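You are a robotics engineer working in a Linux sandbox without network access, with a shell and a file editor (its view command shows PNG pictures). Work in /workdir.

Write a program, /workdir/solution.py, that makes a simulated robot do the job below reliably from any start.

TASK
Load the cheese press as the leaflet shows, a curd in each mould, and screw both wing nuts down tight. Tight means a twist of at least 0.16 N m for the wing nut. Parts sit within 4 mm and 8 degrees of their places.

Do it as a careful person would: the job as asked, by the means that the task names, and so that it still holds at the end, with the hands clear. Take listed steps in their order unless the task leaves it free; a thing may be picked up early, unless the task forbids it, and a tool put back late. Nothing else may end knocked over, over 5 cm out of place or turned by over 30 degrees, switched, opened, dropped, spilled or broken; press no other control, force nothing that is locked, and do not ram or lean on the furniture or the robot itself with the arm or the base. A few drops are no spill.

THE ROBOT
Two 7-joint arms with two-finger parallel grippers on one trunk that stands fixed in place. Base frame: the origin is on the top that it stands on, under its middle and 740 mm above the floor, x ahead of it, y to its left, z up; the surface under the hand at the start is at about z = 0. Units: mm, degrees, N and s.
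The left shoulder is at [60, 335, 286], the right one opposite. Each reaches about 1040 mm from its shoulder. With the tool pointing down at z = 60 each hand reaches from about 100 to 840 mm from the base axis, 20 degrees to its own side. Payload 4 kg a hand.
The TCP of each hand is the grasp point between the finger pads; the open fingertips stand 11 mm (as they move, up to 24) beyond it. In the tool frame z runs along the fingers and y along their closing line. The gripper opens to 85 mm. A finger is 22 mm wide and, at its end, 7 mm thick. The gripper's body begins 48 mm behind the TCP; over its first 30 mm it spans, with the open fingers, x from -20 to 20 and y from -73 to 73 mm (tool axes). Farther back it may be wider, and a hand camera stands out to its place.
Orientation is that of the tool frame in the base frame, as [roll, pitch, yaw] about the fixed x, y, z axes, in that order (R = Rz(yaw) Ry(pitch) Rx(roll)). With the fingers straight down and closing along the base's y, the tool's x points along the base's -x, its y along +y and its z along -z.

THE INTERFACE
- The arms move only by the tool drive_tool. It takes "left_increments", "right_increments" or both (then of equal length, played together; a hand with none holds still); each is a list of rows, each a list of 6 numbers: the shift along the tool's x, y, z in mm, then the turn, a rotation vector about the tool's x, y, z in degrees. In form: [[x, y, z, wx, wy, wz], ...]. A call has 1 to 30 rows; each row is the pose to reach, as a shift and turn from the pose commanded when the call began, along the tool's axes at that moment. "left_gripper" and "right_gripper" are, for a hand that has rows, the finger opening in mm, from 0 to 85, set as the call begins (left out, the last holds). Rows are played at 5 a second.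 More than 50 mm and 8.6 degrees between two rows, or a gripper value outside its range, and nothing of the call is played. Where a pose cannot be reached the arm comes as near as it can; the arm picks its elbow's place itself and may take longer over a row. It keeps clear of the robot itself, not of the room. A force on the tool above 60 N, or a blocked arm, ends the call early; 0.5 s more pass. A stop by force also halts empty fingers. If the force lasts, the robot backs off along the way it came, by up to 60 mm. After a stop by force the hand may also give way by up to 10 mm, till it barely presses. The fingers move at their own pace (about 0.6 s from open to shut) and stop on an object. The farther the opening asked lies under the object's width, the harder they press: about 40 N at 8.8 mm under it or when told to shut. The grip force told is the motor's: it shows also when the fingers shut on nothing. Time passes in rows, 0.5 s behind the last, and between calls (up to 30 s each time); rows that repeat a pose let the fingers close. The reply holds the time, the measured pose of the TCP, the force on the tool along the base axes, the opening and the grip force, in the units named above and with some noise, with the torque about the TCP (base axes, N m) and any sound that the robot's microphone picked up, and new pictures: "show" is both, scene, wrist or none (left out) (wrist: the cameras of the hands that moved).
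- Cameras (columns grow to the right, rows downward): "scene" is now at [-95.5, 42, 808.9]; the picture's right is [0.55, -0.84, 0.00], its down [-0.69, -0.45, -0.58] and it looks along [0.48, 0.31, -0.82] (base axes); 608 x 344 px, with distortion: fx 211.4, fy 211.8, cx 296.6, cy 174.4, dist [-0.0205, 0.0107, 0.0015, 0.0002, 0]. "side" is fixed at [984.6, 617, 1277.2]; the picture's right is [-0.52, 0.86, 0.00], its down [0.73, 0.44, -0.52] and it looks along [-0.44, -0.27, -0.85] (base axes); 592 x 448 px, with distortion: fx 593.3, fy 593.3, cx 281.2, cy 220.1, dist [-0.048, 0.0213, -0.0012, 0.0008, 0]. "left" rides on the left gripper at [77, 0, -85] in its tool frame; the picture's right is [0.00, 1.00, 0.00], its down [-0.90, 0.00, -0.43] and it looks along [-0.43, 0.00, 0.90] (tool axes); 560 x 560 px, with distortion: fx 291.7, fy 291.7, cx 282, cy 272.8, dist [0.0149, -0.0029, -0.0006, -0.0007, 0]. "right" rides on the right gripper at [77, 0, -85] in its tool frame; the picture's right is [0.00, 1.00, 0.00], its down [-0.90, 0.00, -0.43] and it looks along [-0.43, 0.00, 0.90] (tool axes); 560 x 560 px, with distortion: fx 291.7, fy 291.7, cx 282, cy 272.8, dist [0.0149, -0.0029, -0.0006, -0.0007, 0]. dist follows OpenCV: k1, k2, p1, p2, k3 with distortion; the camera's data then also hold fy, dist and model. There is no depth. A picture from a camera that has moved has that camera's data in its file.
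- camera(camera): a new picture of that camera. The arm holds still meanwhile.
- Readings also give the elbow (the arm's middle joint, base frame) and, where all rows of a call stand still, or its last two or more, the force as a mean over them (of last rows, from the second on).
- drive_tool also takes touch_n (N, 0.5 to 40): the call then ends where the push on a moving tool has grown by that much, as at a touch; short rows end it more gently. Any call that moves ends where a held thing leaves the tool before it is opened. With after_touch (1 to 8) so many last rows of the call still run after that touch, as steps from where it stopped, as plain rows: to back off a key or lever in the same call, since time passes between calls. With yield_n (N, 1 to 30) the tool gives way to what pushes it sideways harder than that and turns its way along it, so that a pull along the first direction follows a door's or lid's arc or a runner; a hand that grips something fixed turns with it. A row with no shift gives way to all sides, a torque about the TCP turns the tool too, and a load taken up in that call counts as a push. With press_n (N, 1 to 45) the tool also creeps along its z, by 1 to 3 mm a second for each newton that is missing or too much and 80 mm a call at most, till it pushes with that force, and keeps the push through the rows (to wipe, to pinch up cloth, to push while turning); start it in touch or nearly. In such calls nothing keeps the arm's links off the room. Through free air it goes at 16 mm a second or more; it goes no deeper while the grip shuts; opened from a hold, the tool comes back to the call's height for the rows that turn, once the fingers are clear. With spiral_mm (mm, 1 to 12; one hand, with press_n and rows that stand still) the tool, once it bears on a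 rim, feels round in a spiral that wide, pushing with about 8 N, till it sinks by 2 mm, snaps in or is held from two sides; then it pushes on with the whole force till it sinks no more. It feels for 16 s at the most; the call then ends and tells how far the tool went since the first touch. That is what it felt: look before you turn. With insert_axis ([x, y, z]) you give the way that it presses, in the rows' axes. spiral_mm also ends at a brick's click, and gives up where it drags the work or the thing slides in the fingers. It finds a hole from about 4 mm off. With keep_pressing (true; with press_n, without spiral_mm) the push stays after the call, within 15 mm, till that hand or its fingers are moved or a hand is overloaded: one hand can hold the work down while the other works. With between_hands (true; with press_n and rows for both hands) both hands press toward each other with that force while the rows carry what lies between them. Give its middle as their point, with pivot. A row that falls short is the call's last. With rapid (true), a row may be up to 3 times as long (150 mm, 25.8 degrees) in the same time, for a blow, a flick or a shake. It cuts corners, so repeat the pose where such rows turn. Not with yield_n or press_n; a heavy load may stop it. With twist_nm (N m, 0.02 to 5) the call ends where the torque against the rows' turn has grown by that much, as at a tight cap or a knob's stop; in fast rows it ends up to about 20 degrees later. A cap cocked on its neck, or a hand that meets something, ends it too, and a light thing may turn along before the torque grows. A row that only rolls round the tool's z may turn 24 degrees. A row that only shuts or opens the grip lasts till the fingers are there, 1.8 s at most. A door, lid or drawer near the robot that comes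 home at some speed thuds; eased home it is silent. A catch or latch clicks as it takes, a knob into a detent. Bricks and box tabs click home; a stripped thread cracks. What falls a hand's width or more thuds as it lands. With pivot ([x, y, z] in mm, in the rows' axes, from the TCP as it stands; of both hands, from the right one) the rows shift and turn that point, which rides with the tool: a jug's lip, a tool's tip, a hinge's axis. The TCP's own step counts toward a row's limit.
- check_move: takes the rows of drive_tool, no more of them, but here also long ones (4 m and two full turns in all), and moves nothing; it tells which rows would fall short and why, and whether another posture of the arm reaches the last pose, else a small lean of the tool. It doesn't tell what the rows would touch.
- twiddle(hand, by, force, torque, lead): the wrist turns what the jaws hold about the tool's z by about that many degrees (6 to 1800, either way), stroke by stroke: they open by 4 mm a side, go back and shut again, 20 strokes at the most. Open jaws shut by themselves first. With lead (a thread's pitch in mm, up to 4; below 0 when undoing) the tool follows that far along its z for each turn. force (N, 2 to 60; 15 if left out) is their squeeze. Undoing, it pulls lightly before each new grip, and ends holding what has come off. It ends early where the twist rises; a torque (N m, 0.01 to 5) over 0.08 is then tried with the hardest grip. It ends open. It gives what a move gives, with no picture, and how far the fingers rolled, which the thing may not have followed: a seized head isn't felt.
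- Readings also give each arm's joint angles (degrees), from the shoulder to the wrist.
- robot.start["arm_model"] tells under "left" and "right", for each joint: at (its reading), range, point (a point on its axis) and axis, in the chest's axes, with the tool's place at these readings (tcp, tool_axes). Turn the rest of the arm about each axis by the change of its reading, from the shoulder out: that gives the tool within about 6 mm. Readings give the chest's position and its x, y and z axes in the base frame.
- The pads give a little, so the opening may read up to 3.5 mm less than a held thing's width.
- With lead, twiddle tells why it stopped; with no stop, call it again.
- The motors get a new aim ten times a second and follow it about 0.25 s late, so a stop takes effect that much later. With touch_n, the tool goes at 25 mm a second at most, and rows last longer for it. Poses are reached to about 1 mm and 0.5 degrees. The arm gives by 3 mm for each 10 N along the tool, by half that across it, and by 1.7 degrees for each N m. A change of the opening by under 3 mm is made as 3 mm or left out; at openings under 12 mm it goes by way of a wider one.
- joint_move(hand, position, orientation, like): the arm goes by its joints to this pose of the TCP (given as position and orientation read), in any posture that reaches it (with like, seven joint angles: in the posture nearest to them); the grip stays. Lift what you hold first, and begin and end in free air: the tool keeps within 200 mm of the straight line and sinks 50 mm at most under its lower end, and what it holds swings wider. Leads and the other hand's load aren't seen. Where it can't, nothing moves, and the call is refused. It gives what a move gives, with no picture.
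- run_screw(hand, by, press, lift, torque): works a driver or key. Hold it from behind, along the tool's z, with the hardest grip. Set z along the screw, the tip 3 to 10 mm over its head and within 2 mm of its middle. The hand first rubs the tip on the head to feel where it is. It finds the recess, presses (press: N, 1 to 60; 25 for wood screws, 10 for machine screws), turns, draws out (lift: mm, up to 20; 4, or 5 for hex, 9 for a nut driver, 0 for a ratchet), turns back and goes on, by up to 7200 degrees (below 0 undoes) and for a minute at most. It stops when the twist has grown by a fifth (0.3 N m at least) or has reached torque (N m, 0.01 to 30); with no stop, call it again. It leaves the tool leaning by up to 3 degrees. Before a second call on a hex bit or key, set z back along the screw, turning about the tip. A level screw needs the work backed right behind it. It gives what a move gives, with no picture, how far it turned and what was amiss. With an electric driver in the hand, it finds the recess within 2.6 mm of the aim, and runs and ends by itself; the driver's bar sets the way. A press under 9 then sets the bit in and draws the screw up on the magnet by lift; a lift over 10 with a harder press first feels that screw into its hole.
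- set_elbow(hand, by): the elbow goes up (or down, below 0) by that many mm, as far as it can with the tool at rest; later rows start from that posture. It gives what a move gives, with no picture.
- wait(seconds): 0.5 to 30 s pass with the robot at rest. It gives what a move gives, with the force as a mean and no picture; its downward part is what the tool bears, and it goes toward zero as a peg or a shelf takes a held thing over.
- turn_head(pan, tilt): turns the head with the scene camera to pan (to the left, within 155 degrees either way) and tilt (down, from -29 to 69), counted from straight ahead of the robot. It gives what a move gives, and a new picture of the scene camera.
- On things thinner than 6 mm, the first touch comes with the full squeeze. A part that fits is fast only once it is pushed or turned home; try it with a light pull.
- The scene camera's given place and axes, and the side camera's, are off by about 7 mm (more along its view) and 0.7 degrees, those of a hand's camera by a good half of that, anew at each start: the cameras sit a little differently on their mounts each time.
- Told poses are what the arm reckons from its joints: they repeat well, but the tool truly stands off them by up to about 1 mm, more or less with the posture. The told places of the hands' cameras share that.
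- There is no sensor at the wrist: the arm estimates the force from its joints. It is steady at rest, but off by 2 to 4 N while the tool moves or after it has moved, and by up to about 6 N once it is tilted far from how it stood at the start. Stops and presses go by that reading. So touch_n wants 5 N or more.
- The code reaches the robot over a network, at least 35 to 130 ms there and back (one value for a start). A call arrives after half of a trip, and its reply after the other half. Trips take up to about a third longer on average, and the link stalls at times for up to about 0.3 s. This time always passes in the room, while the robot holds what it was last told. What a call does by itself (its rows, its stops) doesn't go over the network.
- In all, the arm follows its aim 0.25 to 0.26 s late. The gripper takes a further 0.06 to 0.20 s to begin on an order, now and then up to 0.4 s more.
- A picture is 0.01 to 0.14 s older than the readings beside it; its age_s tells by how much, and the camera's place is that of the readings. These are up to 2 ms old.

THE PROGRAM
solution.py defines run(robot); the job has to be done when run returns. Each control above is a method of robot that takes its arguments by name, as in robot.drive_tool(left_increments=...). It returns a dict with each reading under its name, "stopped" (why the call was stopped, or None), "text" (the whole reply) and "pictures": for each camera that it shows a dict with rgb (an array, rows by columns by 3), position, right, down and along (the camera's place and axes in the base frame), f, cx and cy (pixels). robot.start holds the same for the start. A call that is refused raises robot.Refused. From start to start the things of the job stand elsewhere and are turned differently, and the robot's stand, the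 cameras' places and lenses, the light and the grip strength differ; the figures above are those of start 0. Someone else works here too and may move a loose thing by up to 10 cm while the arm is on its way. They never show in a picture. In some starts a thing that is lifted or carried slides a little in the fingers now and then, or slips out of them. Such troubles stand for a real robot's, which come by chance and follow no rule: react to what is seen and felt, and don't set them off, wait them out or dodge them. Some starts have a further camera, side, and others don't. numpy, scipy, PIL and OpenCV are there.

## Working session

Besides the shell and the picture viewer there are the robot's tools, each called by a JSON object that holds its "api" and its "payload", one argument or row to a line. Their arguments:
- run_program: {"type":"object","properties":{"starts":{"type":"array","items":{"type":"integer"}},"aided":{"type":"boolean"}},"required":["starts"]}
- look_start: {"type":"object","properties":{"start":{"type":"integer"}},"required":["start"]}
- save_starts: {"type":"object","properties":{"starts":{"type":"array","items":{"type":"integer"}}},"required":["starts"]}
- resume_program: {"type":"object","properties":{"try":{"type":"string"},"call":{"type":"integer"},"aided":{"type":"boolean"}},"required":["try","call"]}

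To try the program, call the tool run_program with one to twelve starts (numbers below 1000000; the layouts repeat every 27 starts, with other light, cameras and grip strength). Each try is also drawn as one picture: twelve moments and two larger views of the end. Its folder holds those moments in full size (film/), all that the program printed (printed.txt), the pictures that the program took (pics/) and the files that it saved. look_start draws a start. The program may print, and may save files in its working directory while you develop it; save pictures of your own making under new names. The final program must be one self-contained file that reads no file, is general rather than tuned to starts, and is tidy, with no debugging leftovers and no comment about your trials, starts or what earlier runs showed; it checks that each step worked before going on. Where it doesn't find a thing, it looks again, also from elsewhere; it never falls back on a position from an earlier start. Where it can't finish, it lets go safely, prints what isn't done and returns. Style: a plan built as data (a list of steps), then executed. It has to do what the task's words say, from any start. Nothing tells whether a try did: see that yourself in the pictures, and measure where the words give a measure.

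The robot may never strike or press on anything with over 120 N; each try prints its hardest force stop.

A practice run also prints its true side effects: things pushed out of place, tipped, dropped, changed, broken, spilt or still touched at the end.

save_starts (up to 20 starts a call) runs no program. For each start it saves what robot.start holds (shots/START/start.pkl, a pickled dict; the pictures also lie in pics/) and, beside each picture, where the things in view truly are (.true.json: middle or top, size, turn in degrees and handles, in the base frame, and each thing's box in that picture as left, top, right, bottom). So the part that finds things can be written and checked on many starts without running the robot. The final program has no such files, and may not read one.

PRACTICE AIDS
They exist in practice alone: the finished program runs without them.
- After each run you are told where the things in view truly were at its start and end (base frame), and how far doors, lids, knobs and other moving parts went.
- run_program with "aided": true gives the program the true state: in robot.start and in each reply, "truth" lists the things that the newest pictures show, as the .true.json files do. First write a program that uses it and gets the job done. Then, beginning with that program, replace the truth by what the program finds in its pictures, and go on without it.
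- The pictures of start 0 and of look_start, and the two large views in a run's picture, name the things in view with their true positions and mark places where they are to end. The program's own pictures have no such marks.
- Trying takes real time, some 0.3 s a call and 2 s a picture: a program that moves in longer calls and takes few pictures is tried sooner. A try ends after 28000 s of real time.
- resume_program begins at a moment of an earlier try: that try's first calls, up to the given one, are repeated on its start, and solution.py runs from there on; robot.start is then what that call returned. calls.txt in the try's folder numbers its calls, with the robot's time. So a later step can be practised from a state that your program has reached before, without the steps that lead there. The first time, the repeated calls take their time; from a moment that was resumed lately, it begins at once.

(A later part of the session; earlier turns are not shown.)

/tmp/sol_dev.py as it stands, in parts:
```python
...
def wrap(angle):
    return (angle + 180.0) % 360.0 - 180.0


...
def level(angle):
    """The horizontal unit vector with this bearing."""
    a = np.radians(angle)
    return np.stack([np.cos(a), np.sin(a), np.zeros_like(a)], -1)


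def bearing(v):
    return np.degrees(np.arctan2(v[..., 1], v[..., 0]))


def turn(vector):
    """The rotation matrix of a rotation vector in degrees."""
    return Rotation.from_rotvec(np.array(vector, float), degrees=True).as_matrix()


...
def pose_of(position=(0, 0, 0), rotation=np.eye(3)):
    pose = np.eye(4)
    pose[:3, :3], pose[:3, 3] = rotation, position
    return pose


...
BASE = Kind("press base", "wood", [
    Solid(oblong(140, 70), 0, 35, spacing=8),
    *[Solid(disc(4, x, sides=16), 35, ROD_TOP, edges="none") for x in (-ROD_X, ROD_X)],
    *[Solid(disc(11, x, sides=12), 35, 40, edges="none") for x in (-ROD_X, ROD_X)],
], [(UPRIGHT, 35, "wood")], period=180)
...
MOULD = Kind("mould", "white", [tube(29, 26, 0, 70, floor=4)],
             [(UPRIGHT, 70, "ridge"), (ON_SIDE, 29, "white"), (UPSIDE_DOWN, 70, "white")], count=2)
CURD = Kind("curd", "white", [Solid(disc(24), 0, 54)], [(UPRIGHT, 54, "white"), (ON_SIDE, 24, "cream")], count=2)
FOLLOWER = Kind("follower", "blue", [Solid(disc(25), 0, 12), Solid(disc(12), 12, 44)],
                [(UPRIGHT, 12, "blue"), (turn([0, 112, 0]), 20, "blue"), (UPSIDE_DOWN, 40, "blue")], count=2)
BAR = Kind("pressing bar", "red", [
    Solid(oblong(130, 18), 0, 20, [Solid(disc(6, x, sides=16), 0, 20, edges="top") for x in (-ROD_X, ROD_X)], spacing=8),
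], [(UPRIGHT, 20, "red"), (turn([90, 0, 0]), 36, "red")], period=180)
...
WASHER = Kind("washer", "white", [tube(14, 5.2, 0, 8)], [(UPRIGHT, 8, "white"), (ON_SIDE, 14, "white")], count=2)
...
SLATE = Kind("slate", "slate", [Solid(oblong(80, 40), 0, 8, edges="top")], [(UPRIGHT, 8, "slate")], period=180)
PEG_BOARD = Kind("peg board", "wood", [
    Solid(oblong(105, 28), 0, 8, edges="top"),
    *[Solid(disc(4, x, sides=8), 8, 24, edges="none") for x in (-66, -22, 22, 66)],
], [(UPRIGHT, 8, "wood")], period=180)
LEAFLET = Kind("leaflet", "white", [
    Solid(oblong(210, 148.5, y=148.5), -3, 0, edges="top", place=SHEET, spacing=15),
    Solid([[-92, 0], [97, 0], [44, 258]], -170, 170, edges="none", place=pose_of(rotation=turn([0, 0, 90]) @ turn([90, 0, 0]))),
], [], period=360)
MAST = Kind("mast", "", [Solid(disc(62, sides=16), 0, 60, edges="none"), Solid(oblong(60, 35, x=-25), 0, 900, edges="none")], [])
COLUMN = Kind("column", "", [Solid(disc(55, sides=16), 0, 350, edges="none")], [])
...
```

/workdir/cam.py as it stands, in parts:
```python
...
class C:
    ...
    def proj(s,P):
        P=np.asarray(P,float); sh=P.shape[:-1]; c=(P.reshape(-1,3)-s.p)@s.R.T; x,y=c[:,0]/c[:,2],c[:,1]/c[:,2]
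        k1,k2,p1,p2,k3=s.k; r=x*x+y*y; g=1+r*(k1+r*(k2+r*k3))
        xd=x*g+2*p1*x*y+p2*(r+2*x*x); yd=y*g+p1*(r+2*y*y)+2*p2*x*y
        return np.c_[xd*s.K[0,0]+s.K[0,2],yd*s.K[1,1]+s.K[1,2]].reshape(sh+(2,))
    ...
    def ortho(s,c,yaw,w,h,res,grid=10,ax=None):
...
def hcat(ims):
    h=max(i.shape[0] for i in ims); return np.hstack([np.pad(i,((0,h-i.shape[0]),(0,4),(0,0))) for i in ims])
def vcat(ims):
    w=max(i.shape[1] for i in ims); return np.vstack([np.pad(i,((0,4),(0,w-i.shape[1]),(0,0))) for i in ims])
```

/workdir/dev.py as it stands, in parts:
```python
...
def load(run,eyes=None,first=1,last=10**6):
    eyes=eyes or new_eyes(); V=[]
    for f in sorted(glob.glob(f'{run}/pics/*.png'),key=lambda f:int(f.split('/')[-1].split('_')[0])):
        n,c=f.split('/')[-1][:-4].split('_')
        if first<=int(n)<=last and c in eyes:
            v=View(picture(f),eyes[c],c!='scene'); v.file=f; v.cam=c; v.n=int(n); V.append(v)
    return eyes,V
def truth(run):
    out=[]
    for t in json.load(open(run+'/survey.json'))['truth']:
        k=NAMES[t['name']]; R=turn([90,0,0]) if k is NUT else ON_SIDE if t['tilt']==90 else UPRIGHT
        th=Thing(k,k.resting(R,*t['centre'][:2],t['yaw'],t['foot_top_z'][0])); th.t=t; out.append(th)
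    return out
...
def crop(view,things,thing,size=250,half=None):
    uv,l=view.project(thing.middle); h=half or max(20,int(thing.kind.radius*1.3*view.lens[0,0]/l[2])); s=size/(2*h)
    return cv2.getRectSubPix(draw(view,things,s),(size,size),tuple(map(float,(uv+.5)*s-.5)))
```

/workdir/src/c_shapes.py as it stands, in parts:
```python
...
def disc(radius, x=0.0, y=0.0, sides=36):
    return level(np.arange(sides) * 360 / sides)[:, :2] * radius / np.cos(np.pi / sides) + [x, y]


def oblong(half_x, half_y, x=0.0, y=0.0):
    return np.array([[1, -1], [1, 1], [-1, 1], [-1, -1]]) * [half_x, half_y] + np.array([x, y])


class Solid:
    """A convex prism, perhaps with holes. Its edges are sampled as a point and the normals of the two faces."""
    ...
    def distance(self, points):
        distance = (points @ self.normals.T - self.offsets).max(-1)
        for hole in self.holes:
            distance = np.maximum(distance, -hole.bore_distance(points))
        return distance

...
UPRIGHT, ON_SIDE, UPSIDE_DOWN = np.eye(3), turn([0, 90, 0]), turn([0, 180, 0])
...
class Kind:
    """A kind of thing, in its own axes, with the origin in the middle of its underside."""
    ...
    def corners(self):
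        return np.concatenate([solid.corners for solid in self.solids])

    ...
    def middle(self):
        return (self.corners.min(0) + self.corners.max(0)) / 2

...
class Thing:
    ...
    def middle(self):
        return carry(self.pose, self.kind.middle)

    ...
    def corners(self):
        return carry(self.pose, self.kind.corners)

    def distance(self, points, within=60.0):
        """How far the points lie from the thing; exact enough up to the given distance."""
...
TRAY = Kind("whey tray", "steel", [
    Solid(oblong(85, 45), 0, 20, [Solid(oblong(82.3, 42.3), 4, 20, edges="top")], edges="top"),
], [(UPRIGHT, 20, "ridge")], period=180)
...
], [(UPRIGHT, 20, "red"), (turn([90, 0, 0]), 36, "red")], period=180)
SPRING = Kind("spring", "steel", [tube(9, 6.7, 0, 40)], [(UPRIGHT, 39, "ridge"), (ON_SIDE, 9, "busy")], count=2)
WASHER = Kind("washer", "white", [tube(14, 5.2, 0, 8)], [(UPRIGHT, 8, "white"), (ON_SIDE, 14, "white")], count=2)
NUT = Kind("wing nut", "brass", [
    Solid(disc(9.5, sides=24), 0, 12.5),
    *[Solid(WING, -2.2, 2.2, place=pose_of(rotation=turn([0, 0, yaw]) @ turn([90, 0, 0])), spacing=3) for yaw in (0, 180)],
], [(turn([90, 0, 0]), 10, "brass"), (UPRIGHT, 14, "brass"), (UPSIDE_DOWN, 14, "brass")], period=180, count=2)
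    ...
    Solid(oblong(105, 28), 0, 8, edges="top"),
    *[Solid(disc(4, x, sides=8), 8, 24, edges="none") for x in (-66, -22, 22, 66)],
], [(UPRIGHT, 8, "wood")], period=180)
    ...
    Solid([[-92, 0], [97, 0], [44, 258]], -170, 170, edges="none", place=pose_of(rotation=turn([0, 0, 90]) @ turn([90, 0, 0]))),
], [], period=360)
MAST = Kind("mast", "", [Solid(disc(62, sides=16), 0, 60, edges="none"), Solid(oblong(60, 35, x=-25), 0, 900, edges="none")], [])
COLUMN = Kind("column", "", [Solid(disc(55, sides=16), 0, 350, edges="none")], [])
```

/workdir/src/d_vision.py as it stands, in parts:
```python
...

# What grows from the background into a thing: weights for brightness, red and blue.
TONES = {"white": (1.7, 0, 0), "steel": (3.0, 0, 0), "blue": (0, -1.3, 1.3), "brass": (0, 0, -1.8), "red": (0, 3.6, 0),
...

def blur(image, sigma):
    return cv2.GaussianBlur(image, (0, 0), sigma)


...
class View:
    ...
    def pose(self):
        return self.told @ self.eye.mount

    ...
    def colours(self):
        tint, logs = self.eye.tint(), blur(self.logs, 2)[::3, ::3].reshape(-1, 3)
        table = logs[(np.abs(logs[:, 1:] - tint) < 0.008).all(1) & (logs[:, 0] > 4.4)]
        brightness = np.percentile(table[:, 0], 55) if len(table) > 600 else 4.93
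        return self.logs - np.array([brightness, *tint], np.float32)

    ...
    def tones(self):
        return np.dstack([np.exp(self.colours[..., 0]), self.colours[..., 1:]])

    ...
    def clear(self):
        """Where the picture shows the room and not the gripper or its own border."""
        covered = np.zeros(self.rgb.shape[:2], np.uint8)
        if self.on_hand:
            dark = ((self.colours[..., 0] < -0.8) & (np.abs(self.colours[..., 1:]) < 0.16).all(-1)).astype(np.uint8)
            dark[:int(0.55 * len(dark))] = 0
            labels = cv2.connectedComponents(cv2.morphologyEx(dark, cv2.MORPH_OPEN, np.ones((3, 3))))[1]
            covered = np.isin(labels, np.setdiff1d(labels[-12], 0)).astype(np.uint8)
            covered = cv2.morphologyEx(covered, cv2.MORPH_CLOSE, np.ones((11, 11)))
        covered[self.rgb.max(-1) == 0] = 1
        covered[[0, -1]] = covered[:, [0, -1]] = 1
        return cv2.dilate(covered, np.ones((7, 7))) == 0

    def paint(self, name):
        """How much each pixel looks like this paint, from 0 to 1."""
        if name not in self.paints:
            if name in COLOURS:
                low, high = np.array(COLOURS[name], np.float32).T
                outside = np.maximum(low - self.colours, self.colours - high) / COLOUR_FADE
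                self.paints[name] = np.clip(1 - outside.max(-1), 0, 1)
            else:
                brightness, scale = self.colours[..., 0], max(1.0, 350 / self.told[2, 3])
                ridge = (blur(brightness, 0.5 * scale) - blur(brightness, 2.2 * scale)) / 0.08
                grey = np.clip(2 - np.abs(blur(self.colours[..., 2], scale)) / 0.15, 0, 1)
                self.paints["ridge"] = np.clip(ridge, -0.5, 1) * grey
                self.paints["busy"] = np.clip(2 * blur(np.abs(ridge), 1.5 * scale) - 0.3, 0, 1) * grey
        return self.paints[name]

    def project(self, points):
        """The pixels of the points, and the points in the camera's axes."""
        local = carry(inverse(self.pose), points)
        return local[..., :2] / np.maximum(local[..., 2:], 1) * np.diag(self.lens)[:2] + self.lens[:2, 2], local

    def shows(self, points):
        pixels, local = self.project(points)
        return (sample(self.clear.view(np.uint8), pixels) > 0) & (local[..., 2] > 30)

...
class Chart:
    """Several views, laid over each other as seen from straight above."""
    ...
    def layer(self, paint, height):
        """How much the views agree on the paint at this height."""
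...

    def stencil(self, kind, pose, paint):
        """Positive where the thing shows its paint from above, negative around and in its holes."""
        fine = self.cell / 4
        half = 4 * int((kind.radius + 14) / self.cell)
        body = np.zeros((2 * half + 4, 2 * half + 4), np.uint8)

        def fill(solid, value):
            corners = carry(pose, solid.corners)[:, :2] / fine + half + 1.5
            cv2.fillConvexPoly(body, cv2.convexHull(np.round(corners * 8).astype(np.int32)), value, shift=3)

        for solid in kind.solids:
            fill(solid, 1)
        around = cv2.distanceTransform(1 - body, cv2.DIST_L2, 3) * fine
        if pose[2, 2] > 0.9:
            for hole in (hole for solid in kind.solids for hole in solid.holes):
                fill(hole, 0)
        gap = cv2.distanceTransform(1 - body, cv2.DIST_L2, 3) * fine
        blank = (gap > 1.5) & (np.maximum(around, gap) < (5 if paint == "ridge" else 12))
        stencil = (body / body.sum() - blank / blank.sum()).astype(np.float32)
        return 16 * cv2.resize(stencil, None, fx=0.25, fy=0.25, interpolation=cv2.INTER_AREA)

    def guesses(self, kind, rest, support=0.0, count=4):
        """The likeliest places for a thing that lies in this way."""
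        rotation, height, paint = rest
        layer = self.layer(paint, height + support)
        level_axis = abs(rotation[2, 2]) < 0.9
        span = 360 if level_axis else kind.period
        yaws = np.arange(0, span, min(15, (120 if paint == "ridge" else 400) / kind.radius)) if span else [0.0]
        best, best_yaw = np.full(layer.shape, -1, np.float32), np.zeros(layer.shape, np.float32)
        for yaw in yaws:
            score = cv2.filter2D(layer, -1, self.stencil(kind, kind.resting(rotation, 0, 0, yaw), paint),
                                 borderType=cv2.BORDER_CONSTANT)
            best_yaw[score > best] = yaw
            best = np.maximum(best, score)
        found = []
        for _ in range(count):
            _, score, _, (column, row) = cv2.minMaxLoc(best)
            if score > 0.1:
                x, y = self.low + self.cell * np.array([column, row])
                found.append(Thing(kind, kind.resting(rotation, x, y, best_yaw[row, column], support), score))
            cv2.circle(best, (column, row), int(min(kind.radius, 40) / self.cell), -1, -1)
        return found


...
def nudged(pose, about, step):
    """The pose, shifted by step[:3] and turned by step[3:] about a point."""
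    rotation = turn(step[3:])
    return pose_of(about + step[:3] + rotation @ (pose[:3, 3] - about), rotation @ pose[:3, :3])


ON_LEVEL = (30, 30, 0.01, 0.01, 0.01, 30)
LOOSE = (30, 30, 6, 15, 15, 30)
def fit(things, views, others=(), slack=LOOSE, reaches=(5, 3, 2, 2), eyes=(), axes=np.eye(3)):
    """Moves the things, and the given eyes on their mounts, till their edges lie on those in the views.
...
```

View /workdir/v/a.png

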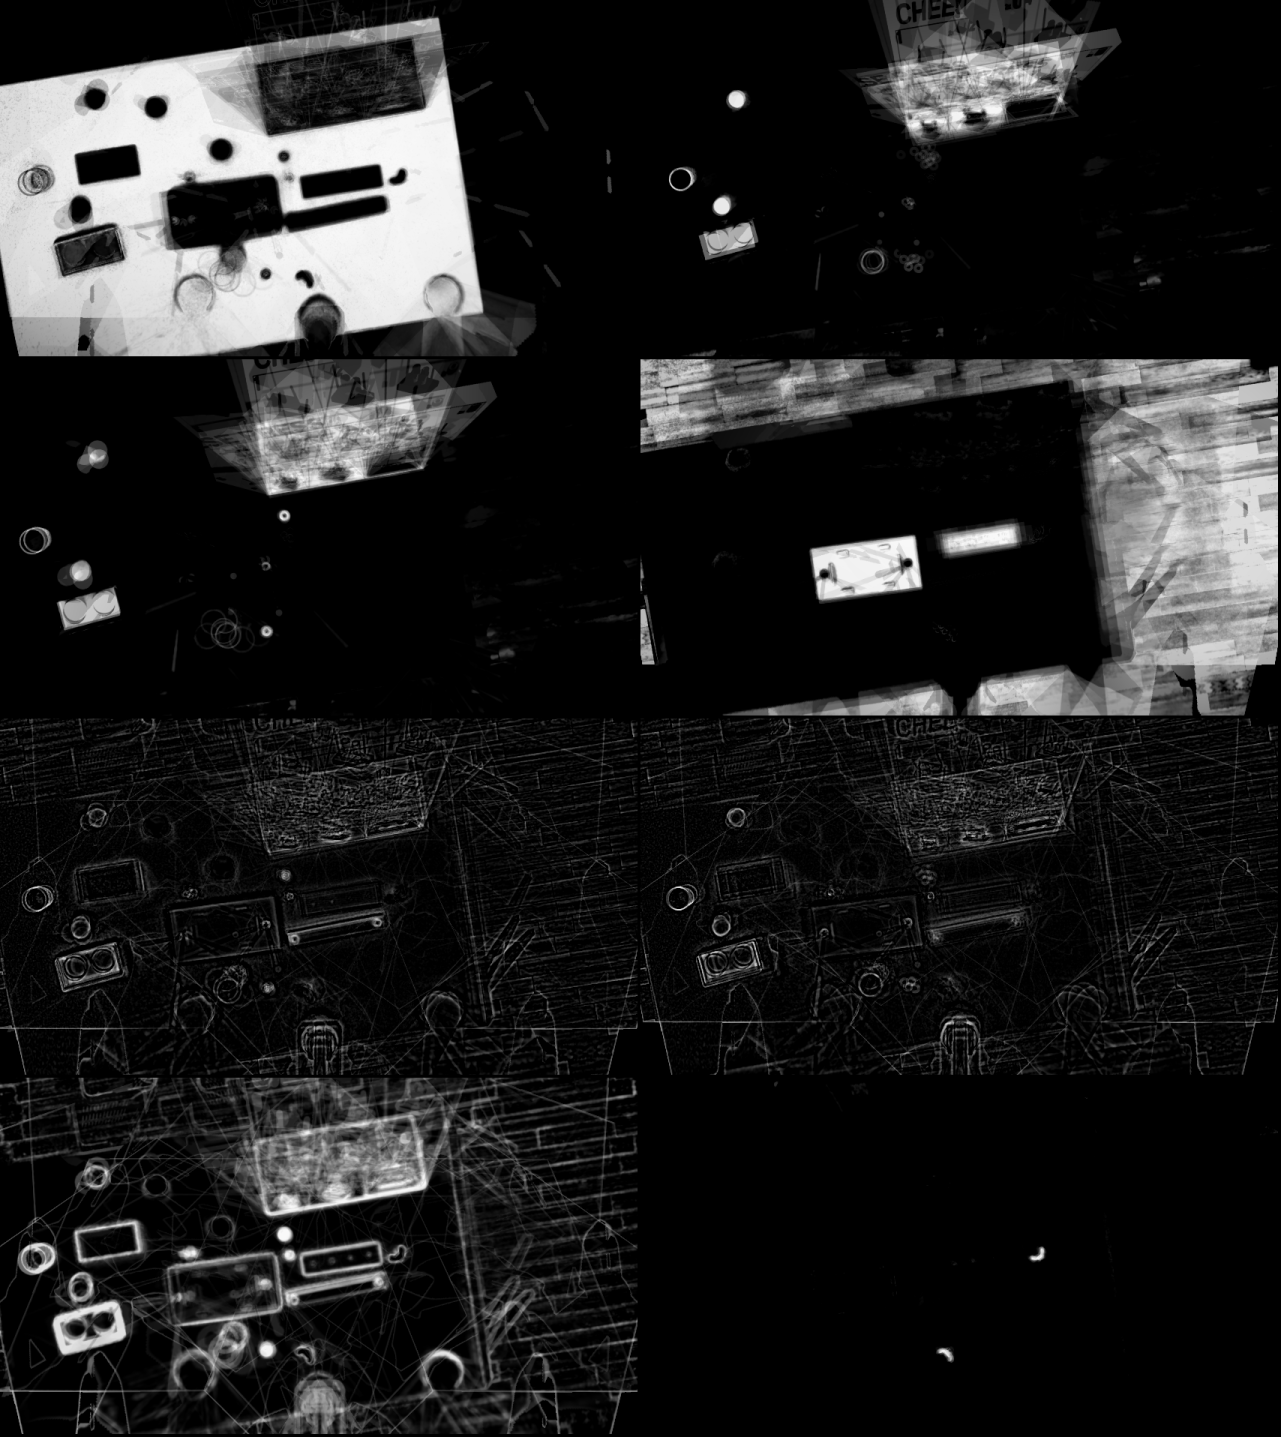

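```bash
cd /workdir && python - <<'E'
p='src/d_vision.py'; s=open(p).read()
a=s.index("                brightness, scale = self.colours"); b=s.index("        return self.paints[name]")
s=s[:a]+'''                scale = np.clip(380 / self.told[2, 3], 1, 2.5)
                brightness = blur(self.colours[..., 0], 0.4 * scale)
                probe = cv2.getStructuringElement(cv2.MORPH_ELLIPSE, (2 * int(3 * scale) + 1,) * 2)
                lines = brightness - cv2.morphologyEx(brightness, cv2.MORPH_OPEN, probe)
                grey = np.clip(2 - np.abs(self.colours[..., 2]) / 0.1, 0, 1)
                self.paints["ridge"] = np.clip(lines / 0.15 - 0.15, 0, 1) * grey
                self.paints["busy"] = np.clip(3 * blur(self.paints["ridge"], 1.5 * scale), 0, 1)
'''+s[b:]
open(p,'w').write(s)
E
cat > tv2.py <<'E'
from dev import *
import collections
ROBOT=[Thing(MAST,np.eye(4))]+[Thing(COLUMN,pose_of([60,y,0])) for y in(-333,333)]
E=collections.defaultdict(list)
for run in sys.argv[1:]:
    eyes,V=load(run); T=truth(run); H=[v for v in V if v.on_hand]
    T=[t for t in T if t.t['tilt'] in(0,90)]
    P=[t.middle for t in T]; Y=[bearing(t.pose[:3,0]) for t in T]
    easy=[t for t in T if t.kind in(FOLLOWER,CURD,MOULD,WASHER,BASE,BAR,SLATE,PEG_BOARD)]; rest=[t for t in T if t not in easy]
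    t0=time.time()
    fit(easy,V,ROBOT+rest,ON_LEVEL,(8,5,3,2,2),list(eyes.values()))
    fit(rest,H,ROBOT+easy,ON_LEVEL,(3,2,2))
    print(run,round(time.time()-t0,1),*[np.r_[e.mount[:3,3],Rotation.from_matrix(e.mount[:3,:3]).as_rotvec(degrees=True)] for e in eyes.values()])
    for t,p,y in zip(T,P,Y): E[t.kind.name].append(np.r_[(t.middle-p)[:2],wrap(bearing(t.pose[:3,0])-y) if t.kind.period else 0,t.score])
for k,v in E.items(): v=np.array(v); print(f'{k:14s}',len(v),'mean',v.mean(0),'sd',v.std(0),'min score',v[:,3].min().round(2))
ims=[]
for t in T:
    if t.kind.name in [i[0] for i in ims]: continue
    vs=sorted([v for v in H if v.shows(t.corners).mean()>(.6 if t.kind is LEAFLET else .9)],key=lambda v:np.linalg.norm(v.pose[:3,3]-t.middle))
    if vs: ims.append((t.kind.name,crop(vs[min(1,len(vs)-1)],T,t,370)))
ims=[i[1] for i in ims]
cv2.imwrite('v/a.png',vcat([hcat(ims[i:i+4]) for i in range(0,len(ims),4)]))
E
python tv2.py runs/019_start{28,29,30,31,32,33,35,27}
```

```text
runs/019_start28 2.3 [-1.52 -1.59 -3.34  0.06  0.35 -0.6 ] [ 0.22  2.39 -2.17  0.09 -0.38 -0.26] [0. 0. 0. 0. 0. 0.]
runs/019_start29 2.1 [-0.61 -0.09  1.97 -0.08  0.01 -0.14] [-3.89  1.89 -5.74  0.02  0.12 -0.05] [0. 0. 0. 0. 0. 0.]
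runs/019_start30 2.4 [0.82 4.57 5.08 0.11 0.19 0.01] [-0.43 -3.11  1.12  0.05 -0.21 -0.04] [0. 0. 0. 0. 0. 0.]
runs/019_start31 2.1 [-1.32  1.75  9.09  0.08  0.09  0.08] [ 1.15 -2.19  6.74 -0.09  0.25  0.19] [-3.04  0.39 -0.19 -0.07 -0.43  0.28]
runs/019_start32 2.5 [-2.07 -3.58 -3.3   0.35  0.11 -0.54] [-1.16  4.21  5.46 -0.26 -0.31 -0.12] [0. 0. 0. 0. 0. 0.]
runs/019_start33 2.2 [ 3.13  3.03 -0.56  0.38 -0.11 -0.18] [ 0.53 -0.34  2.56 -0.39  0.13 -0.12] [0. 0. 0. 0. 0. 0.]
runs/019_start35 2.2 [ 2.36 -0.41  1.4   0.09 -0.07  0.02] [-0.03  0.12  1.95  0.2   0.27  0.27] [0. 0. 0. 0. 0. 0.]
runs/019_start27 2.2 [-1.84  3.29  2.72 -0.16  0.1   0.35] [-1.72 -0.6   0.13 -0.18 -0.21 -0.21] [0. 0. 0. 0. 0. 0.]
press base     8 mean [-0.1   0.17  0.06  0.88] sd [0.37 0.43 0.32 0.02] min score 0.84
whey tray      8 mean [0.31 0.19 0.1  0.78] sd [0.58 0.35 0.27 0.05] min score 0.69
pressing bar   8 mean [-0.11  0.15  0.05  0.86] sd [0.55 0.4  0.29 0.02] min score 0.82
mould          16 mean [0.18 0.27 0.   0.84] sd [0.47 0.43 0.   0.04] min score 0.77
curd           16 mean [0.14 0.09 0.   0.73] sd [0.42 0.43 0.   0.06] min score 0.65
follower       16 mean [-0.04  0.12  0.    0.82] sd [0.52 0.36 0.   0.03] min score 0.76
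spring         16 mean [0.54 0.19 0.   0.6 ] sd [0.48 0.44 0.   0.15] min score 0.05
washer         15 mean [0.14 0.21 0.   0.79] sd [0.52 0.39 0.   0.03] min score 0.76
wing nut       16 mean [ 0.21  0.23 -0.    0.84] sd [0.48 0.49 0.37 0.04] min score 0.78
leaflet        8 mean [0.54 0.25 0.03 0.79] sd [0.56 0.5  0.23 0.02] min score 0.76
slate          8 mean [ 0.17  0.44 -0.04  0.8 ] sd [0.4  0.42 0.24 0.04] min score 0.73
peg board      8 mean [ 0.03  0.17 -0.02  0.95] sd [0.5  0.37 0.34 0.02] min score 0.92
```

View /workdir/v/a.png

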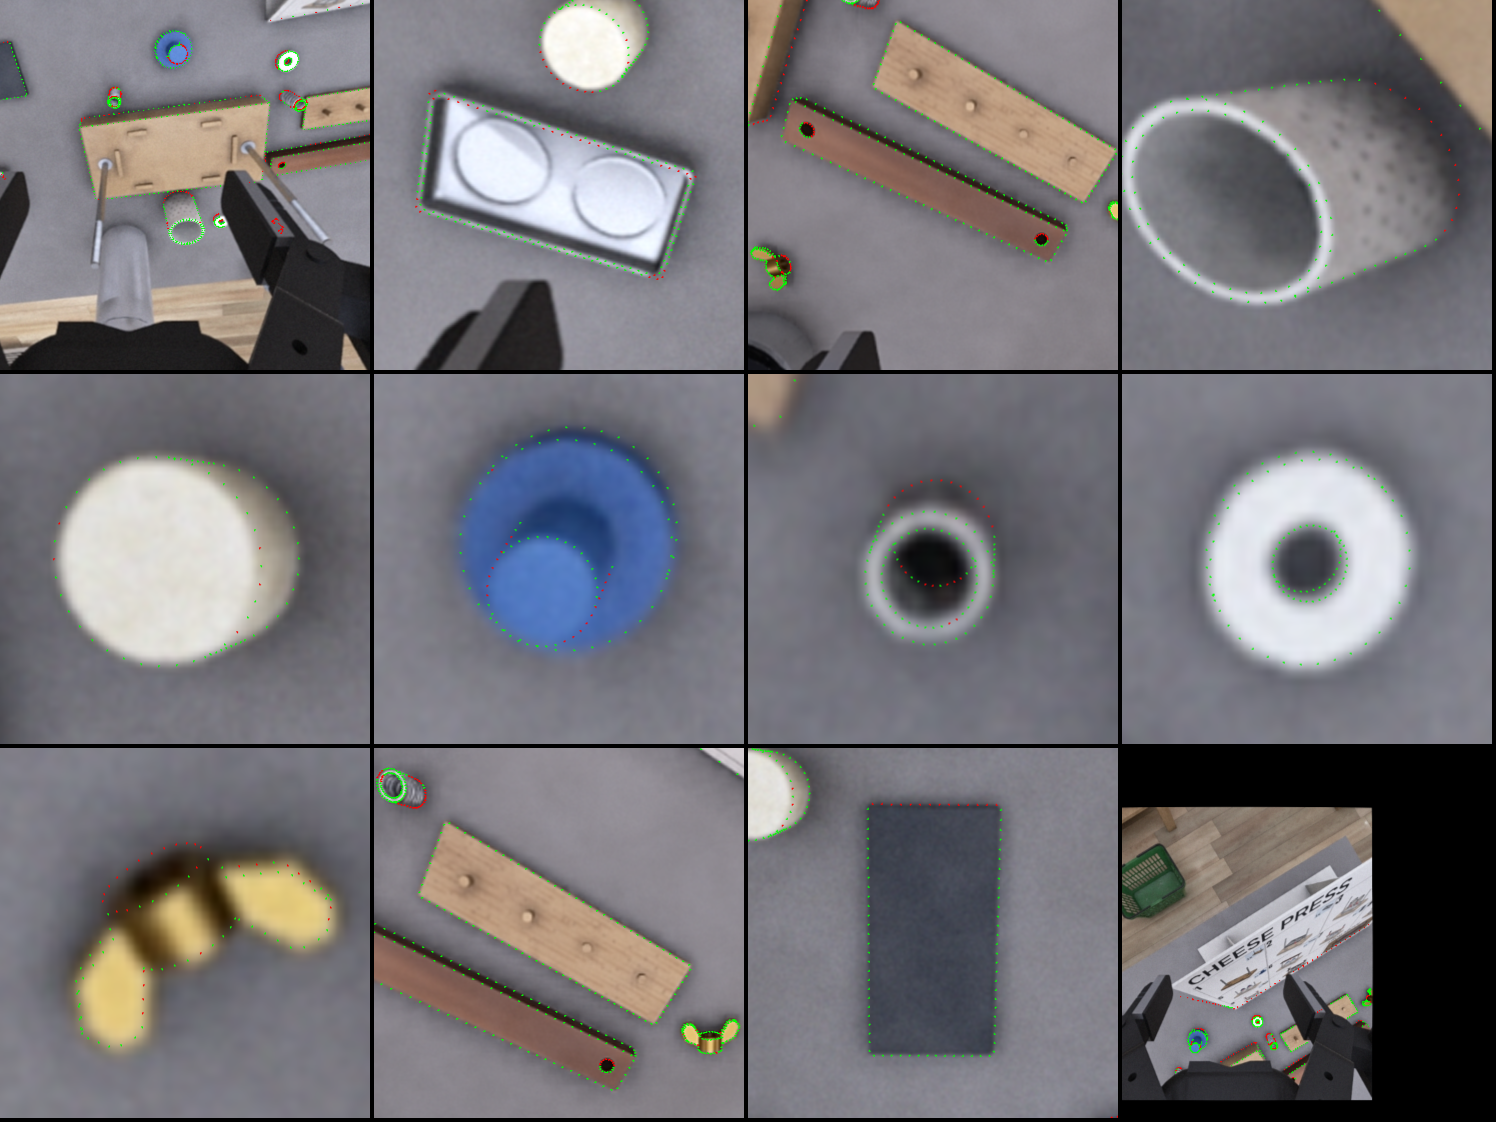

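```bash
cd /workdir && cat > tv3.py <<'E'
from dev import *
ims=[]
for run,i in [('runs/019_start27',3),('runs/019_start30',9),('runs/019_start33',5),('runs/019_start38',12)]:
    eyes,V=load(run); v=V[i]; im=v.rgb[...,::-1].copy(); im[~v.clear]=im[~v.clear]//2+np.array([0,0,100],np.uint8); ims.append(im[300:,:380])
    print([np.round(v.colours[y,x],2) for x,y in[(150,370),(165,380),(140,400),(100,500)]])
from cam import C
row=[]
for r in('runs/019_start31','runs/019_start35'):
    c=C(f'{r}/pics/000_side.png'); uv=c.proj([0,0,250]); row.append(cv2.resize(cv2.getRectSubPix(c.im,(250,250),tuple(map(float,uv))),None,fx=1.5,fy=1.5))
eyes,V=load('runs/019_start27'); T=truth('runs/019_start27')
for v in V:
    if v.on_hand and v.shows(np.array([[0,0,z] for z in(0,100,200)])).all() and len(row)<6:
        im=v.rgb[...,::-1].copy()
        for z in range(0,400,50):
            for x in(-100,-50,0,50):
                uv,l=v.project(np.array([x,0.,z]))
                if l[2]>20: cv2.circle(im,tuple(uv.astype(int).tolist()),2,(0,255,255) if x==0 else(0,0,255),-1)
        row.append(cv2.resize(im,(375,375),interpolation=cv2.INTER_AREA))
pb=[t for t in T if t.kind is PEG_BOARD][0]
c=[C(v.file) for v in V if v.on_hand and v.shows(pb.corners).all()]
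row.append(vcat([k.ortho([*pb.middle[:2],8],pb.t['yaw'],240,70,.64,20) for k in c[:3]]))
cv2.imwrite('v/a.png',vcat([hcat(ims),hcat(row[:4]),hcat(row[4:])]))
E
python tv3.py
```

```text
[array([-1.45,  0.03, -0.02], dtype=float32), array([-1.38,  0.01, -0.02], dtype=float32), array([-1.38,  0.02, -0.02], dtype=float32), array([-1.29,  0.02, -0.02], dtype=float32)]
[array([-1.37,  0.05, -0.04], dtype=float32), array([-0.17,  0.01, -0.02], dtype=float32), array([-1.38,  0.06, -0.07], dtype=float32), array([-1.35,  0.02, -0.04], dtype=float32)]
[array([-1.27,  0.03, -0.04], dtype=float32), array([0.02, 0.  , 0.  ], dtype=float32), array([-1.34,  0.07, -0.01], dtype=float32), array([-1.11,  0.  ,  0.01], dtype=float32)]
[array([-0.28,  0.  , -0.02], dtype=float32), array([-1.28,  0.07, -0.11], dtype=float32), array([-0.95,  0.01,  0.03], dtype=float32), array([-1.38,  0.07, -0.04], dtype=float32)]
```

View /workdir/v/a.png

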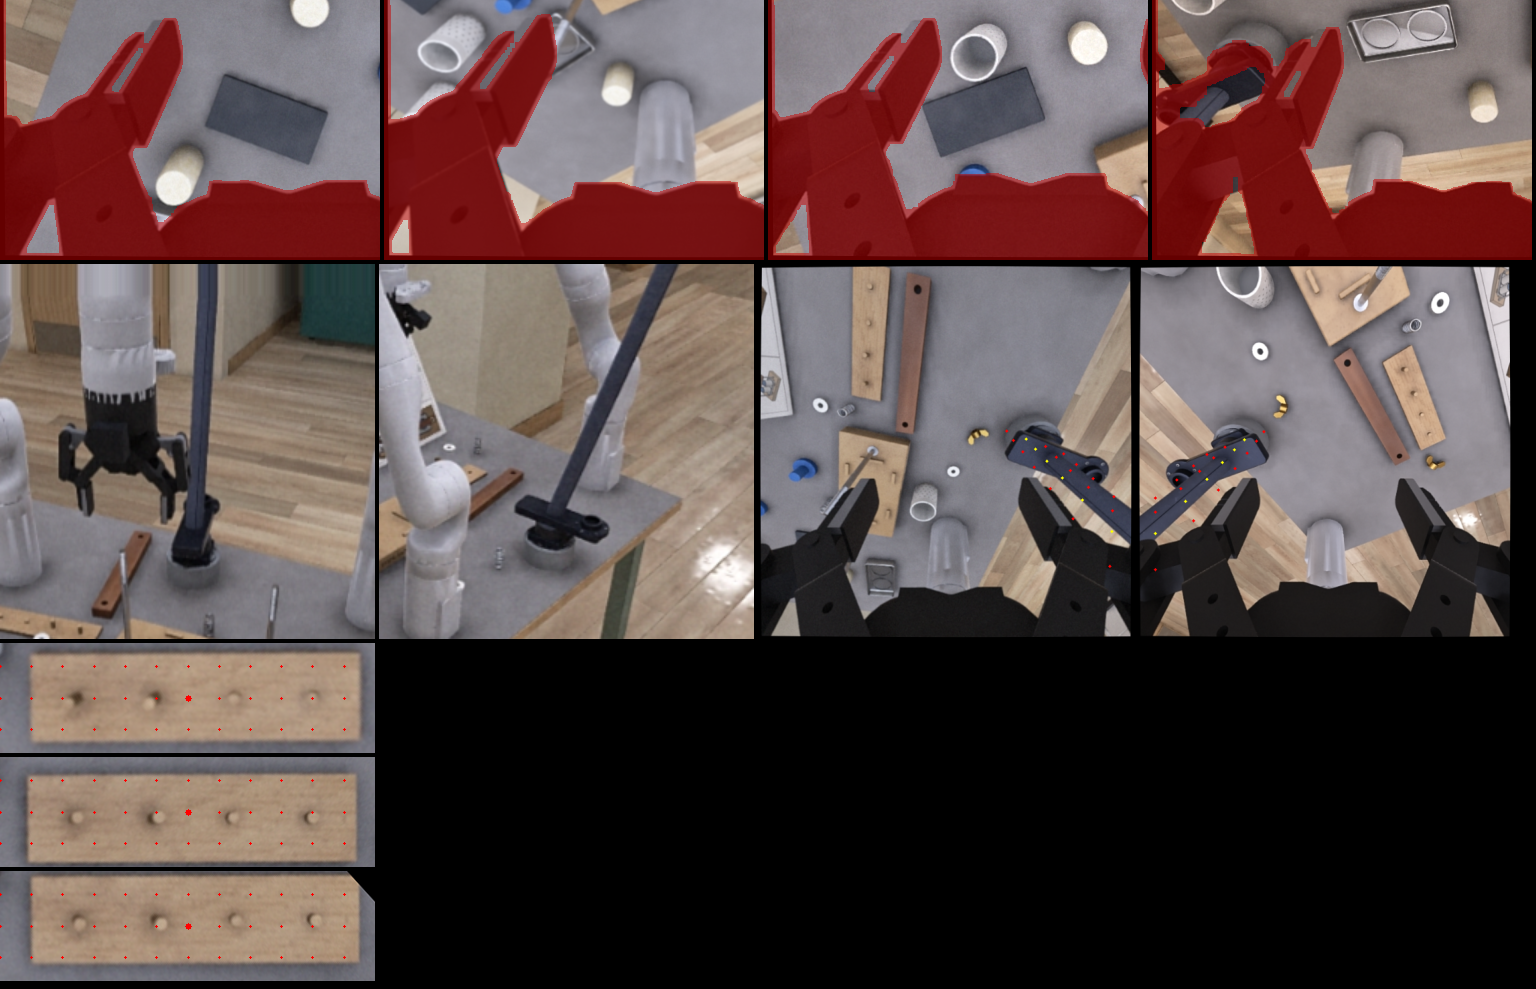

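```bash
cd /workdir && python - <<'E'
p='src/c_shapes.py'; s=open(p).read()
s=s.replace("for x in (-66, -22, 22, 66)","for x in (-75, -25, 25, 75)").replace("disc(4, x, sides=8), 8, 24","disc(4.5, x, sides=8), 8, 24")
a=s.index('MAST = Kind'); b=s.index('COLUMN = Kind')
s=s[:a]+'''MAST = Kind("mast", "", [
    Solid(disc(48, sides=16), 0, 90, edges="none"),
    Solid(oblong(85, 28, x=-30), 85, 135, edges="none"),
    Solid(oblong(20, 18), 0, 520, edges="none", place=pose_of([5, 0, 125], turn([0, -6, 0]))),
], [])
'''+s[b:]
s=s.replace('''def oblong(half_x, half_y, x=0.0, y=0.0):
    return np.array([[1, -1], [1, 1], [-1, 1], [-1, -1]]) * [half_x, half_y] + np.array([x, y])
''','''def oblong(half_x, half_y, x=0.0, y=0.0, corner=0.0):
    signs = np.array([[1, -1], [1, 1], [-1, 1], [-1, -1]])
    if corner:
        arcs = level(np.linspace(-90, 0, 4) + np.arange(0, 360, 90)[:, None])[..., :2]
        return (signs[:, None] * [half_x - corner, half_y - corner] + corner * arcs).reshape(-1, 2) + [x, y]
    return signs * [half_x, half_y] + np.array([x, y])
''')
s=s.replace('Solid(oblong(85, 45), 0, 20, [Solid(oblong(82.3, 42.3), 4, 20, edges="top")], edges="top")','Solid(oblong(85, 45, corner=8), 0, 20, [Solid(oblong(82.3, 42.3, corner=5.3), 4, 20, edges="top")], edges="top")')
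s=s.replace('SPRING = Kind("spring", "steel"','SPRING = Kind("spring", "coil"')
s=s.replace("], [], period=360)",'], [(UPRIGHT, 0, "paper")], period=360)')
open(p,'w').write(s)
p='src/d_vision.py'; s=open(p).read()
s=s.replace("np.ones((11, 11))","np.ones((17, 17))")
a=s.index("# What grows from"); b=s.index("def blur")
s=s[:a]+'''# What grows from the background into a thing: weights for brightness, red, blue and fine texture.
TONES = {"white": (1.7, 0, 0, 0), "steel": (3.0, 0, 0, 0), "coil": (2.0, 0, 0, 0.9), "blue": (0, -1.3, 1.3, 0),
         "brass": (0, 0, -1.8, 0), "red": (0, 3.6, 0, 0), "wood": (0, 2.0, -3.3, 0), "slate": (-2.4, 0, 0, 0)}


'''+s[b:]
s=s.replace("np.dstack([np.exp(self.colours[..., 0]), self.colours[..., 1:]])",'np.dstack([np.exp(self.colours[..., 0]), self.colours[..., 1:], self.paint("busy")])')
open(p,'w').write(s)
E
cat > src/e_scene.py <<'E'
# ---------------------------------------------------------------- what stands where

def clash(thing, others):
    """How deep the thing would reach into the others."""
    points = np.r_[thing.corners, [thing.middle]]
    return max([-min(other.distance(points, 1).min(), thing.distance(other.middle[None], 1).min())
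                for other in others if np.linalg.norm(other.middle - thing.middle) < other.kind.radius + thing.kind.radius],
               default=-1)


def spot(kind, chart, others, rests=None, supports=(0.0,), slack=ON_LEVEL, reaches=(5, 3, 2, 2), count=4, where=None):
    """Candidates for things of this kind in the chart's views, the best first, none inside another."""
    guesses = [guess for rest in rests or kind.rests for support in supports
               for guess in chart.guesses(kind, rest, support, count, where)]
    candidates = []
    for guess in sorted(guesses, key=lambda guess: -guess.score):
        if clash(guess, others) < 9 and len(candidates) < 3 * count:
            guess.look = guess.score
            fit([guess], [view for view in chart.views if view.shows(guess.corners).any()], others, slack, reaches)
            candidates.append(guess)
    kept = []
    for candidate in sorted(candidates, key=lambda candidate: -candidate.score * candidate.look):
        if clash(candidate, [*others, *kept]) < 4:
            kept.append(candidate)
    return kept


E
python - <<'E'
p='/workdir/src/d_vision.py'; s=open(p).read()
s=s.replace("def guesses(self, kind, rest, support=0.0, count=4):","def guesses(self, kind, rest, support, count, where=None):")
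s=s.replace("        found = []\n        for _ in range(count):","        found = []\n        if where is not None:\n            best[~where] = -1\n        for _ in range(count):")
s=s.replace('''    def stencil(self''','''    def vacant(self, things):
        """The cells that none of these things stands on."""
        taken = np.zeros(self.size[::-1], np.uint8)
        for thing in things:
            cv2.fillConvexPoly(taken, cv2.convexHull(((thing.corners[:, :2] - self.low) / self.cell).astype(np.int32)), 1)
        return taken == 0

    def table(self):
        """The cells within the table's outline."""
        seen = cv2.morphologyEx((self.layer("table", 0) > 0.5).astype(np.uint8), cv2.MORPH_OPEN, np.ones((9, 9)))
        _, labels, stats, _ = cv2.connectedComponentsWithStats(seen)
        outline = cv2.convexHull(cv2.findNonZero((labels == 1 + stats[1:, cv2.CC_STAT_AREA].argmax()).astype(np.uint8)))
        return cv2.fillConvexPoly(np.zeros_like(seen), outline, 1) > 0

    def stencil(self''')
open(p,'w').write(s)
E
cat > tv4.py <<'E'
from dev import *
for run in sys.argv[1:]:
    t0=time.time(); eyes,V=load(run); T=truth(run); H=[v for v in V if v.on_hand]
    known=[Thing(MAST,np.eye(4))]+[Thing(COLUMN,pose_of([60,y,0])) for y in(-333,333)]
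    out=[]
    def rep(k,c,n=None):
        n=n or k.count
        def err(t): 
            d=[np.linalg.norm((u.middle-t.middle)[:2]) for u in T if u.kind is k]; return min(d) if d else -1
        out.append(k.name.split()[-1][:4]+':'+'|'.join(' '.join(f'{t.look:.2f}/{t.score:.2f}'+(f'!{err(t):.0f}' if not 0<=err(t)<1.6 and j==0 else '') for t in g) for j,g in enumerate((c[:n],c[n:n+1]))))
    ch=Chart(H,(-150,-900),(1200,900),known,cell=3); table=ch.table()
    c=spot(LEAFLET,ch,known,reaches=(16,10,6,3),count=2,where=table); c+=[Thing(LEAFLET,nudged(c[0].pose,c[0].middle,np.array([0,0,0,0,0,180.])))]; c[-1].look=c[0].look
    for t in (c[0],c[-1]): fit([t],V,known,ON_LEVEL,(16,10,6,3))
    c=sorted([c[0],c[-1]],key=lambda t:-t.score); rep(LEAFLET,c); known.append(c[0]); 
    ch=Chart(H,(-150,-900),(1200,900),known,cell=3); free=table&ch.vacant(known[3:])
    easy=[]
    for k in(BASE,BAR,SLATE,PEG_BOARD,FOLLOWER):
        easy+=spot(k,ch,known+easy,k.rests[:1],reaches=(8,5,3),count=k.count+1,where=free)[:k.count]
    fit(easy+known[3:],V,known[:3],ON_LEVEL,(8,5,3,2,2),list(eyes.values())); t1=time.time()
    ch=Chart(H,(-150,-900),(1200,900),known,cell=2); table=ch.table(); boards=[]
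    for k in(BASE,BAR,SLATE,PEG_BOARD,FOLLOWER,CURD,MOULD,NUT,WASHER,TRAY,SPRING):
        small=k in(FOLLOWER,CURD,MOULD,NUT,WASHER,SPRING)
        free=table&ch.vacant(known[3:])
        c=spot(k,ch,known+boards,k.rests[:1+(k is SPRING)],(0,8) if k in(SPRING,WASHER) else (0,),LOOSE if small else ON_LEVEL,count=k.count+1,where=free); rep(k,c)
        (boards if k in(SLATE,PEG_BOARD) else known).extend(c[:k.count])
    print(run[-2:],f'{t1-t0:.0f}+{time.time()-t1:.0f}s',' '.join(out),flush=True)
E
(python tv4.py runs/019_start{27,28,29,30,31,32} > /tmp/o1 2>&1 &  python tv4.py runs/019_start{33,34,35,36,37,38} >/tmp/o2 2>&1; wait); cat /tmp/o1 /tmp/o2
```

```text
27 16+24s leaf:0.32/0.49!4|0.32/0.22 base:0.83/0.89|0.61/0.51 bar:0.88/0.88| slat:0.89/0.81|0.54/0.39 boar:0.92/0.98|0.66/0.66 foll:0.83/0.82 0.81/0.82| curd:0.80/0.76 0.81/0.68|0.41/0.09 moul:0.67/0.85 0.64/0.81| nut:0.83/0.90 0.74/0.80|0.32/0.28 wash:0.87/0.86 0.79/0.79|0.63/0.87 tray:0.45/0.72|0.19/0.12 spri:0.58/0.77 0.48/0.70|0.37/0.36
28 18+30s leaf:0.49/0.64!2|0.49/0.37 base:0.87/0.92|0.64/0.56 bar:0.81/0.85| slat:0.89/0.79|0.54/0.39 boar:0.83/0.92|0.61/0.62 foll:0.83/0.81 0.81/0.79| curd:0.84/0.75 0.83/0.73|0.34/0.09 moul:0.80/0.91 0.63/0.80| nut:0.78/0.87 0.78/0.86| wash:0.81/0.80 0.74/0.76|0.63/0.81 tray:0.47/0.85|0.25/0.46 spri:0.40/0.77 0.67/0.43!3|0.60/0.39
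29 16+25s leaf:0.41/0.53|0.41/0.30 base:0.87/0.86|0.64/0.53 bar:0.87/0.86| slat:0.88/0.79|0.54/0.38 boar:0.84/0.93|0.62/0.61 foll:0.81/0.82 0.74/0.83|0.13/0.09 curd:0.80/0.69 0.77/0.71|0.37/0.09 moul:0.64/0.81 0.61/0.79|0.10/0.17 nut:0.75/0.82 0.76/0.79| wash:0.76/0.82 0.75/0.76|0.50/0.73 tray:0.49/0.86|0.28/0.46 spri:0.53/0.70 0.42/0.63|0.36/0.58
30 17+26s leaf:0.38/0.37!2|0.38/0.33 base:0.87/0.88|0.63/0.53 bar:0.88/0.87| slat:0.90/0.78|0.54/0.37 boar:0.88/0.97|0.65/0.68 foll:0.84/0.80 0.77/0.82| curd:0.80/0.67 0.69/0.64|0.32/0.05 moul:0.72/0.87 0.70/0.82| nut:0.78/0.82 0.77/0.79| wash:0.81/0.80 0.75/0.80|0.61/0.79 tray:0.35/0.77|0.18/0.38 spri:0.40/0.72 0.38/0.65|0.44/0.26
31 16+33s leaf:0.36/0.54!2|0.36/0.23 base:0.88/0.88|0.65/0.54 bar:0.80/0.84| slat:0.90/0.87|0.54/0.41 boar:0.87/0.93|0.64/0.61 foll:0.87/0.82 0.83/0.82| curd:0.86/0.70 0.83/0.64|0.49/0.11 moul:0.77/0.84 0.74/0.83| nut:0.81/0.81 0.79/0.82|0.32/0.23 wash:0.77/0.89 0.84/0.79!2|0.75/0.87 tray:0.39/0.75|0.20/0.42 spri:0.54/0.79!3 0.42/0.72|0.44/0.38
32 22+32s leaf:0.36/0.51!5|0.36/0.30 base:0.86/0.88|0.62/0.54 bar:0.86/0.85| slat:0.58/0.69|0.50/0.39 boar:0.82/0.92|0.65/0.64 foll:0.86/0.84 0.77/0.77| curd:0.84/0.81 0.83/0.71|0.37/0.23 moul:0.66/0.84 0.67/0.82| nut:0.76/0.87!2 0.75/0.86| wash:0.86/0.88 0.83/0.81|0.64/0.92 tray:0.53/0.84!2|0.28/0.44 spri:0.49/0.76 0.49/0.75!2|0.45/0.26
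33 16+23s leaf:0.42/0.49!44|0.42/0.32 base:0.87/0.92|0.64/0.58 bar:0.84/0.88| slat:0.89/0.83|0.53/0.43 boar:0.81/0.96|0.57/0.61 foll:0.88/0.83 0.78/0.85| curd:0.85/0.77 0.81/0.74|0.36/0.19 moul:0.76/0.88 0.73/0.90|0.10/0.19 nut:0.81/0.88 0.76/0.85| wash:0.82/0.81 0.77/0.82|0.61/0.87 tray:0.49/0.85|0.22/0.41 spri:0.45/0.79 0.37/0.63|0.51/0.36
34 23+29s leaf:0.36/0.39!4|0.36/0.33 base:0.86/0.87|0.63/0.47 bar:0.83/0.84| slat:0.90/0.75|0.54/0.31 boar:0.90/0.97|0.66/0.66 foll:0.87/0.81 0.81/0.80| curd:0.86/0.77 0.79/0.66|0.28/0.20 moul:0.72/0.88 0.63/0.79| nut:0.79/0.88!2 0.78/0.86| wash:0.84/0.85 0.82/0.81|0.62/0.79 tray:0.50/0.85|0.27/0.42 spri:0.57/0.75 0.58/0.72|0.23/0.59
35 16+26s leaf:0.40/0.51|0.40/0.41 base:0.85/0.88|0.62/0.53 bar:0.86/0.88| slat:0.89/0.84|0.54/0.44 boar:0.90/0.98|0.65/0.66 foll:0.82/0.85 0.80/0.87| curd:0.85/0.74 0.84/0.72|0.31/0.21 moul:0.72/0.89 0.71/0.86|0.20/0.31 nut:0.82/0.92 0.81/0.86| wash:0.83/0.79 0.82/0.78|0.61/0.78 tray:0.46/0.80|0.25/0.37 spri:0.45/0.78!2 0.40/0.80|0.52/0.35
36 17+28s leaf:0.31/0.25!448|0.31/0.03 base:0.85/0.89|0.62/0.53 bar:0.84/0.86| slat:| boar:0.89/0.96|0.65/0.65 foll:0.85/0.83| curd:0.80/0.71 0.78/0.73|0.37/0.26 moul:0.75/0.85 0.59/0.84| nut:0.73/0.87 0.64/0.86|0.32/0.28 wash:0.71/0.88 0.79/0.77|0.69/0.85 tray:0.50/0.86|0.26/0.44 spri:0.54/0.80 0.46/0.82|0.37/0.30
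37 16+33s leaf:0.34/0.43!47|0.34/0.26 base:0.86/0.90|0.62/0.52 bar:0.82/0.85| slat:0.90/0.83|0.54/0.41 boar:0.79/0.94|0.58/0.66 foll:0.81/0.83 0.84/0.79| curd:0.85/0.75 0.81/0.72|0.37/0.28 moul:0.72/0.84 0.67/0.90| nut:0.75/0.84 0.75/0.80| wash:0.85/0.79 0.81/0.75|0.58/0.75 tray:0.51/0.85|0.28/0.45 spri:0.47/0.80 0.41/0.82|0.47/0.36
38 21+33s leaf:0.34/0.44!6|0.34/0.32 base:0.87/0.84|0.63/0.48 bar:0.88/0.86| slat:0.86/0.75|0.52/0.37 boar:0.81/0.94!2|0.57/0.59 foll:0.85/0.82 0.83/0.82| curd:0.85/0.71 0.80/0.62|0.37/0.23 moul:0.64/0.82 0.61/0.81| nut:0.77/0.85 0.77/0.77!3| wash:0.81/0.88 0.85/0.80|0.66/0.92 tray:0.57/0.88|0.28/0.44 spri:0.51/0.75 0.49/0.74|0.28/0.54
```

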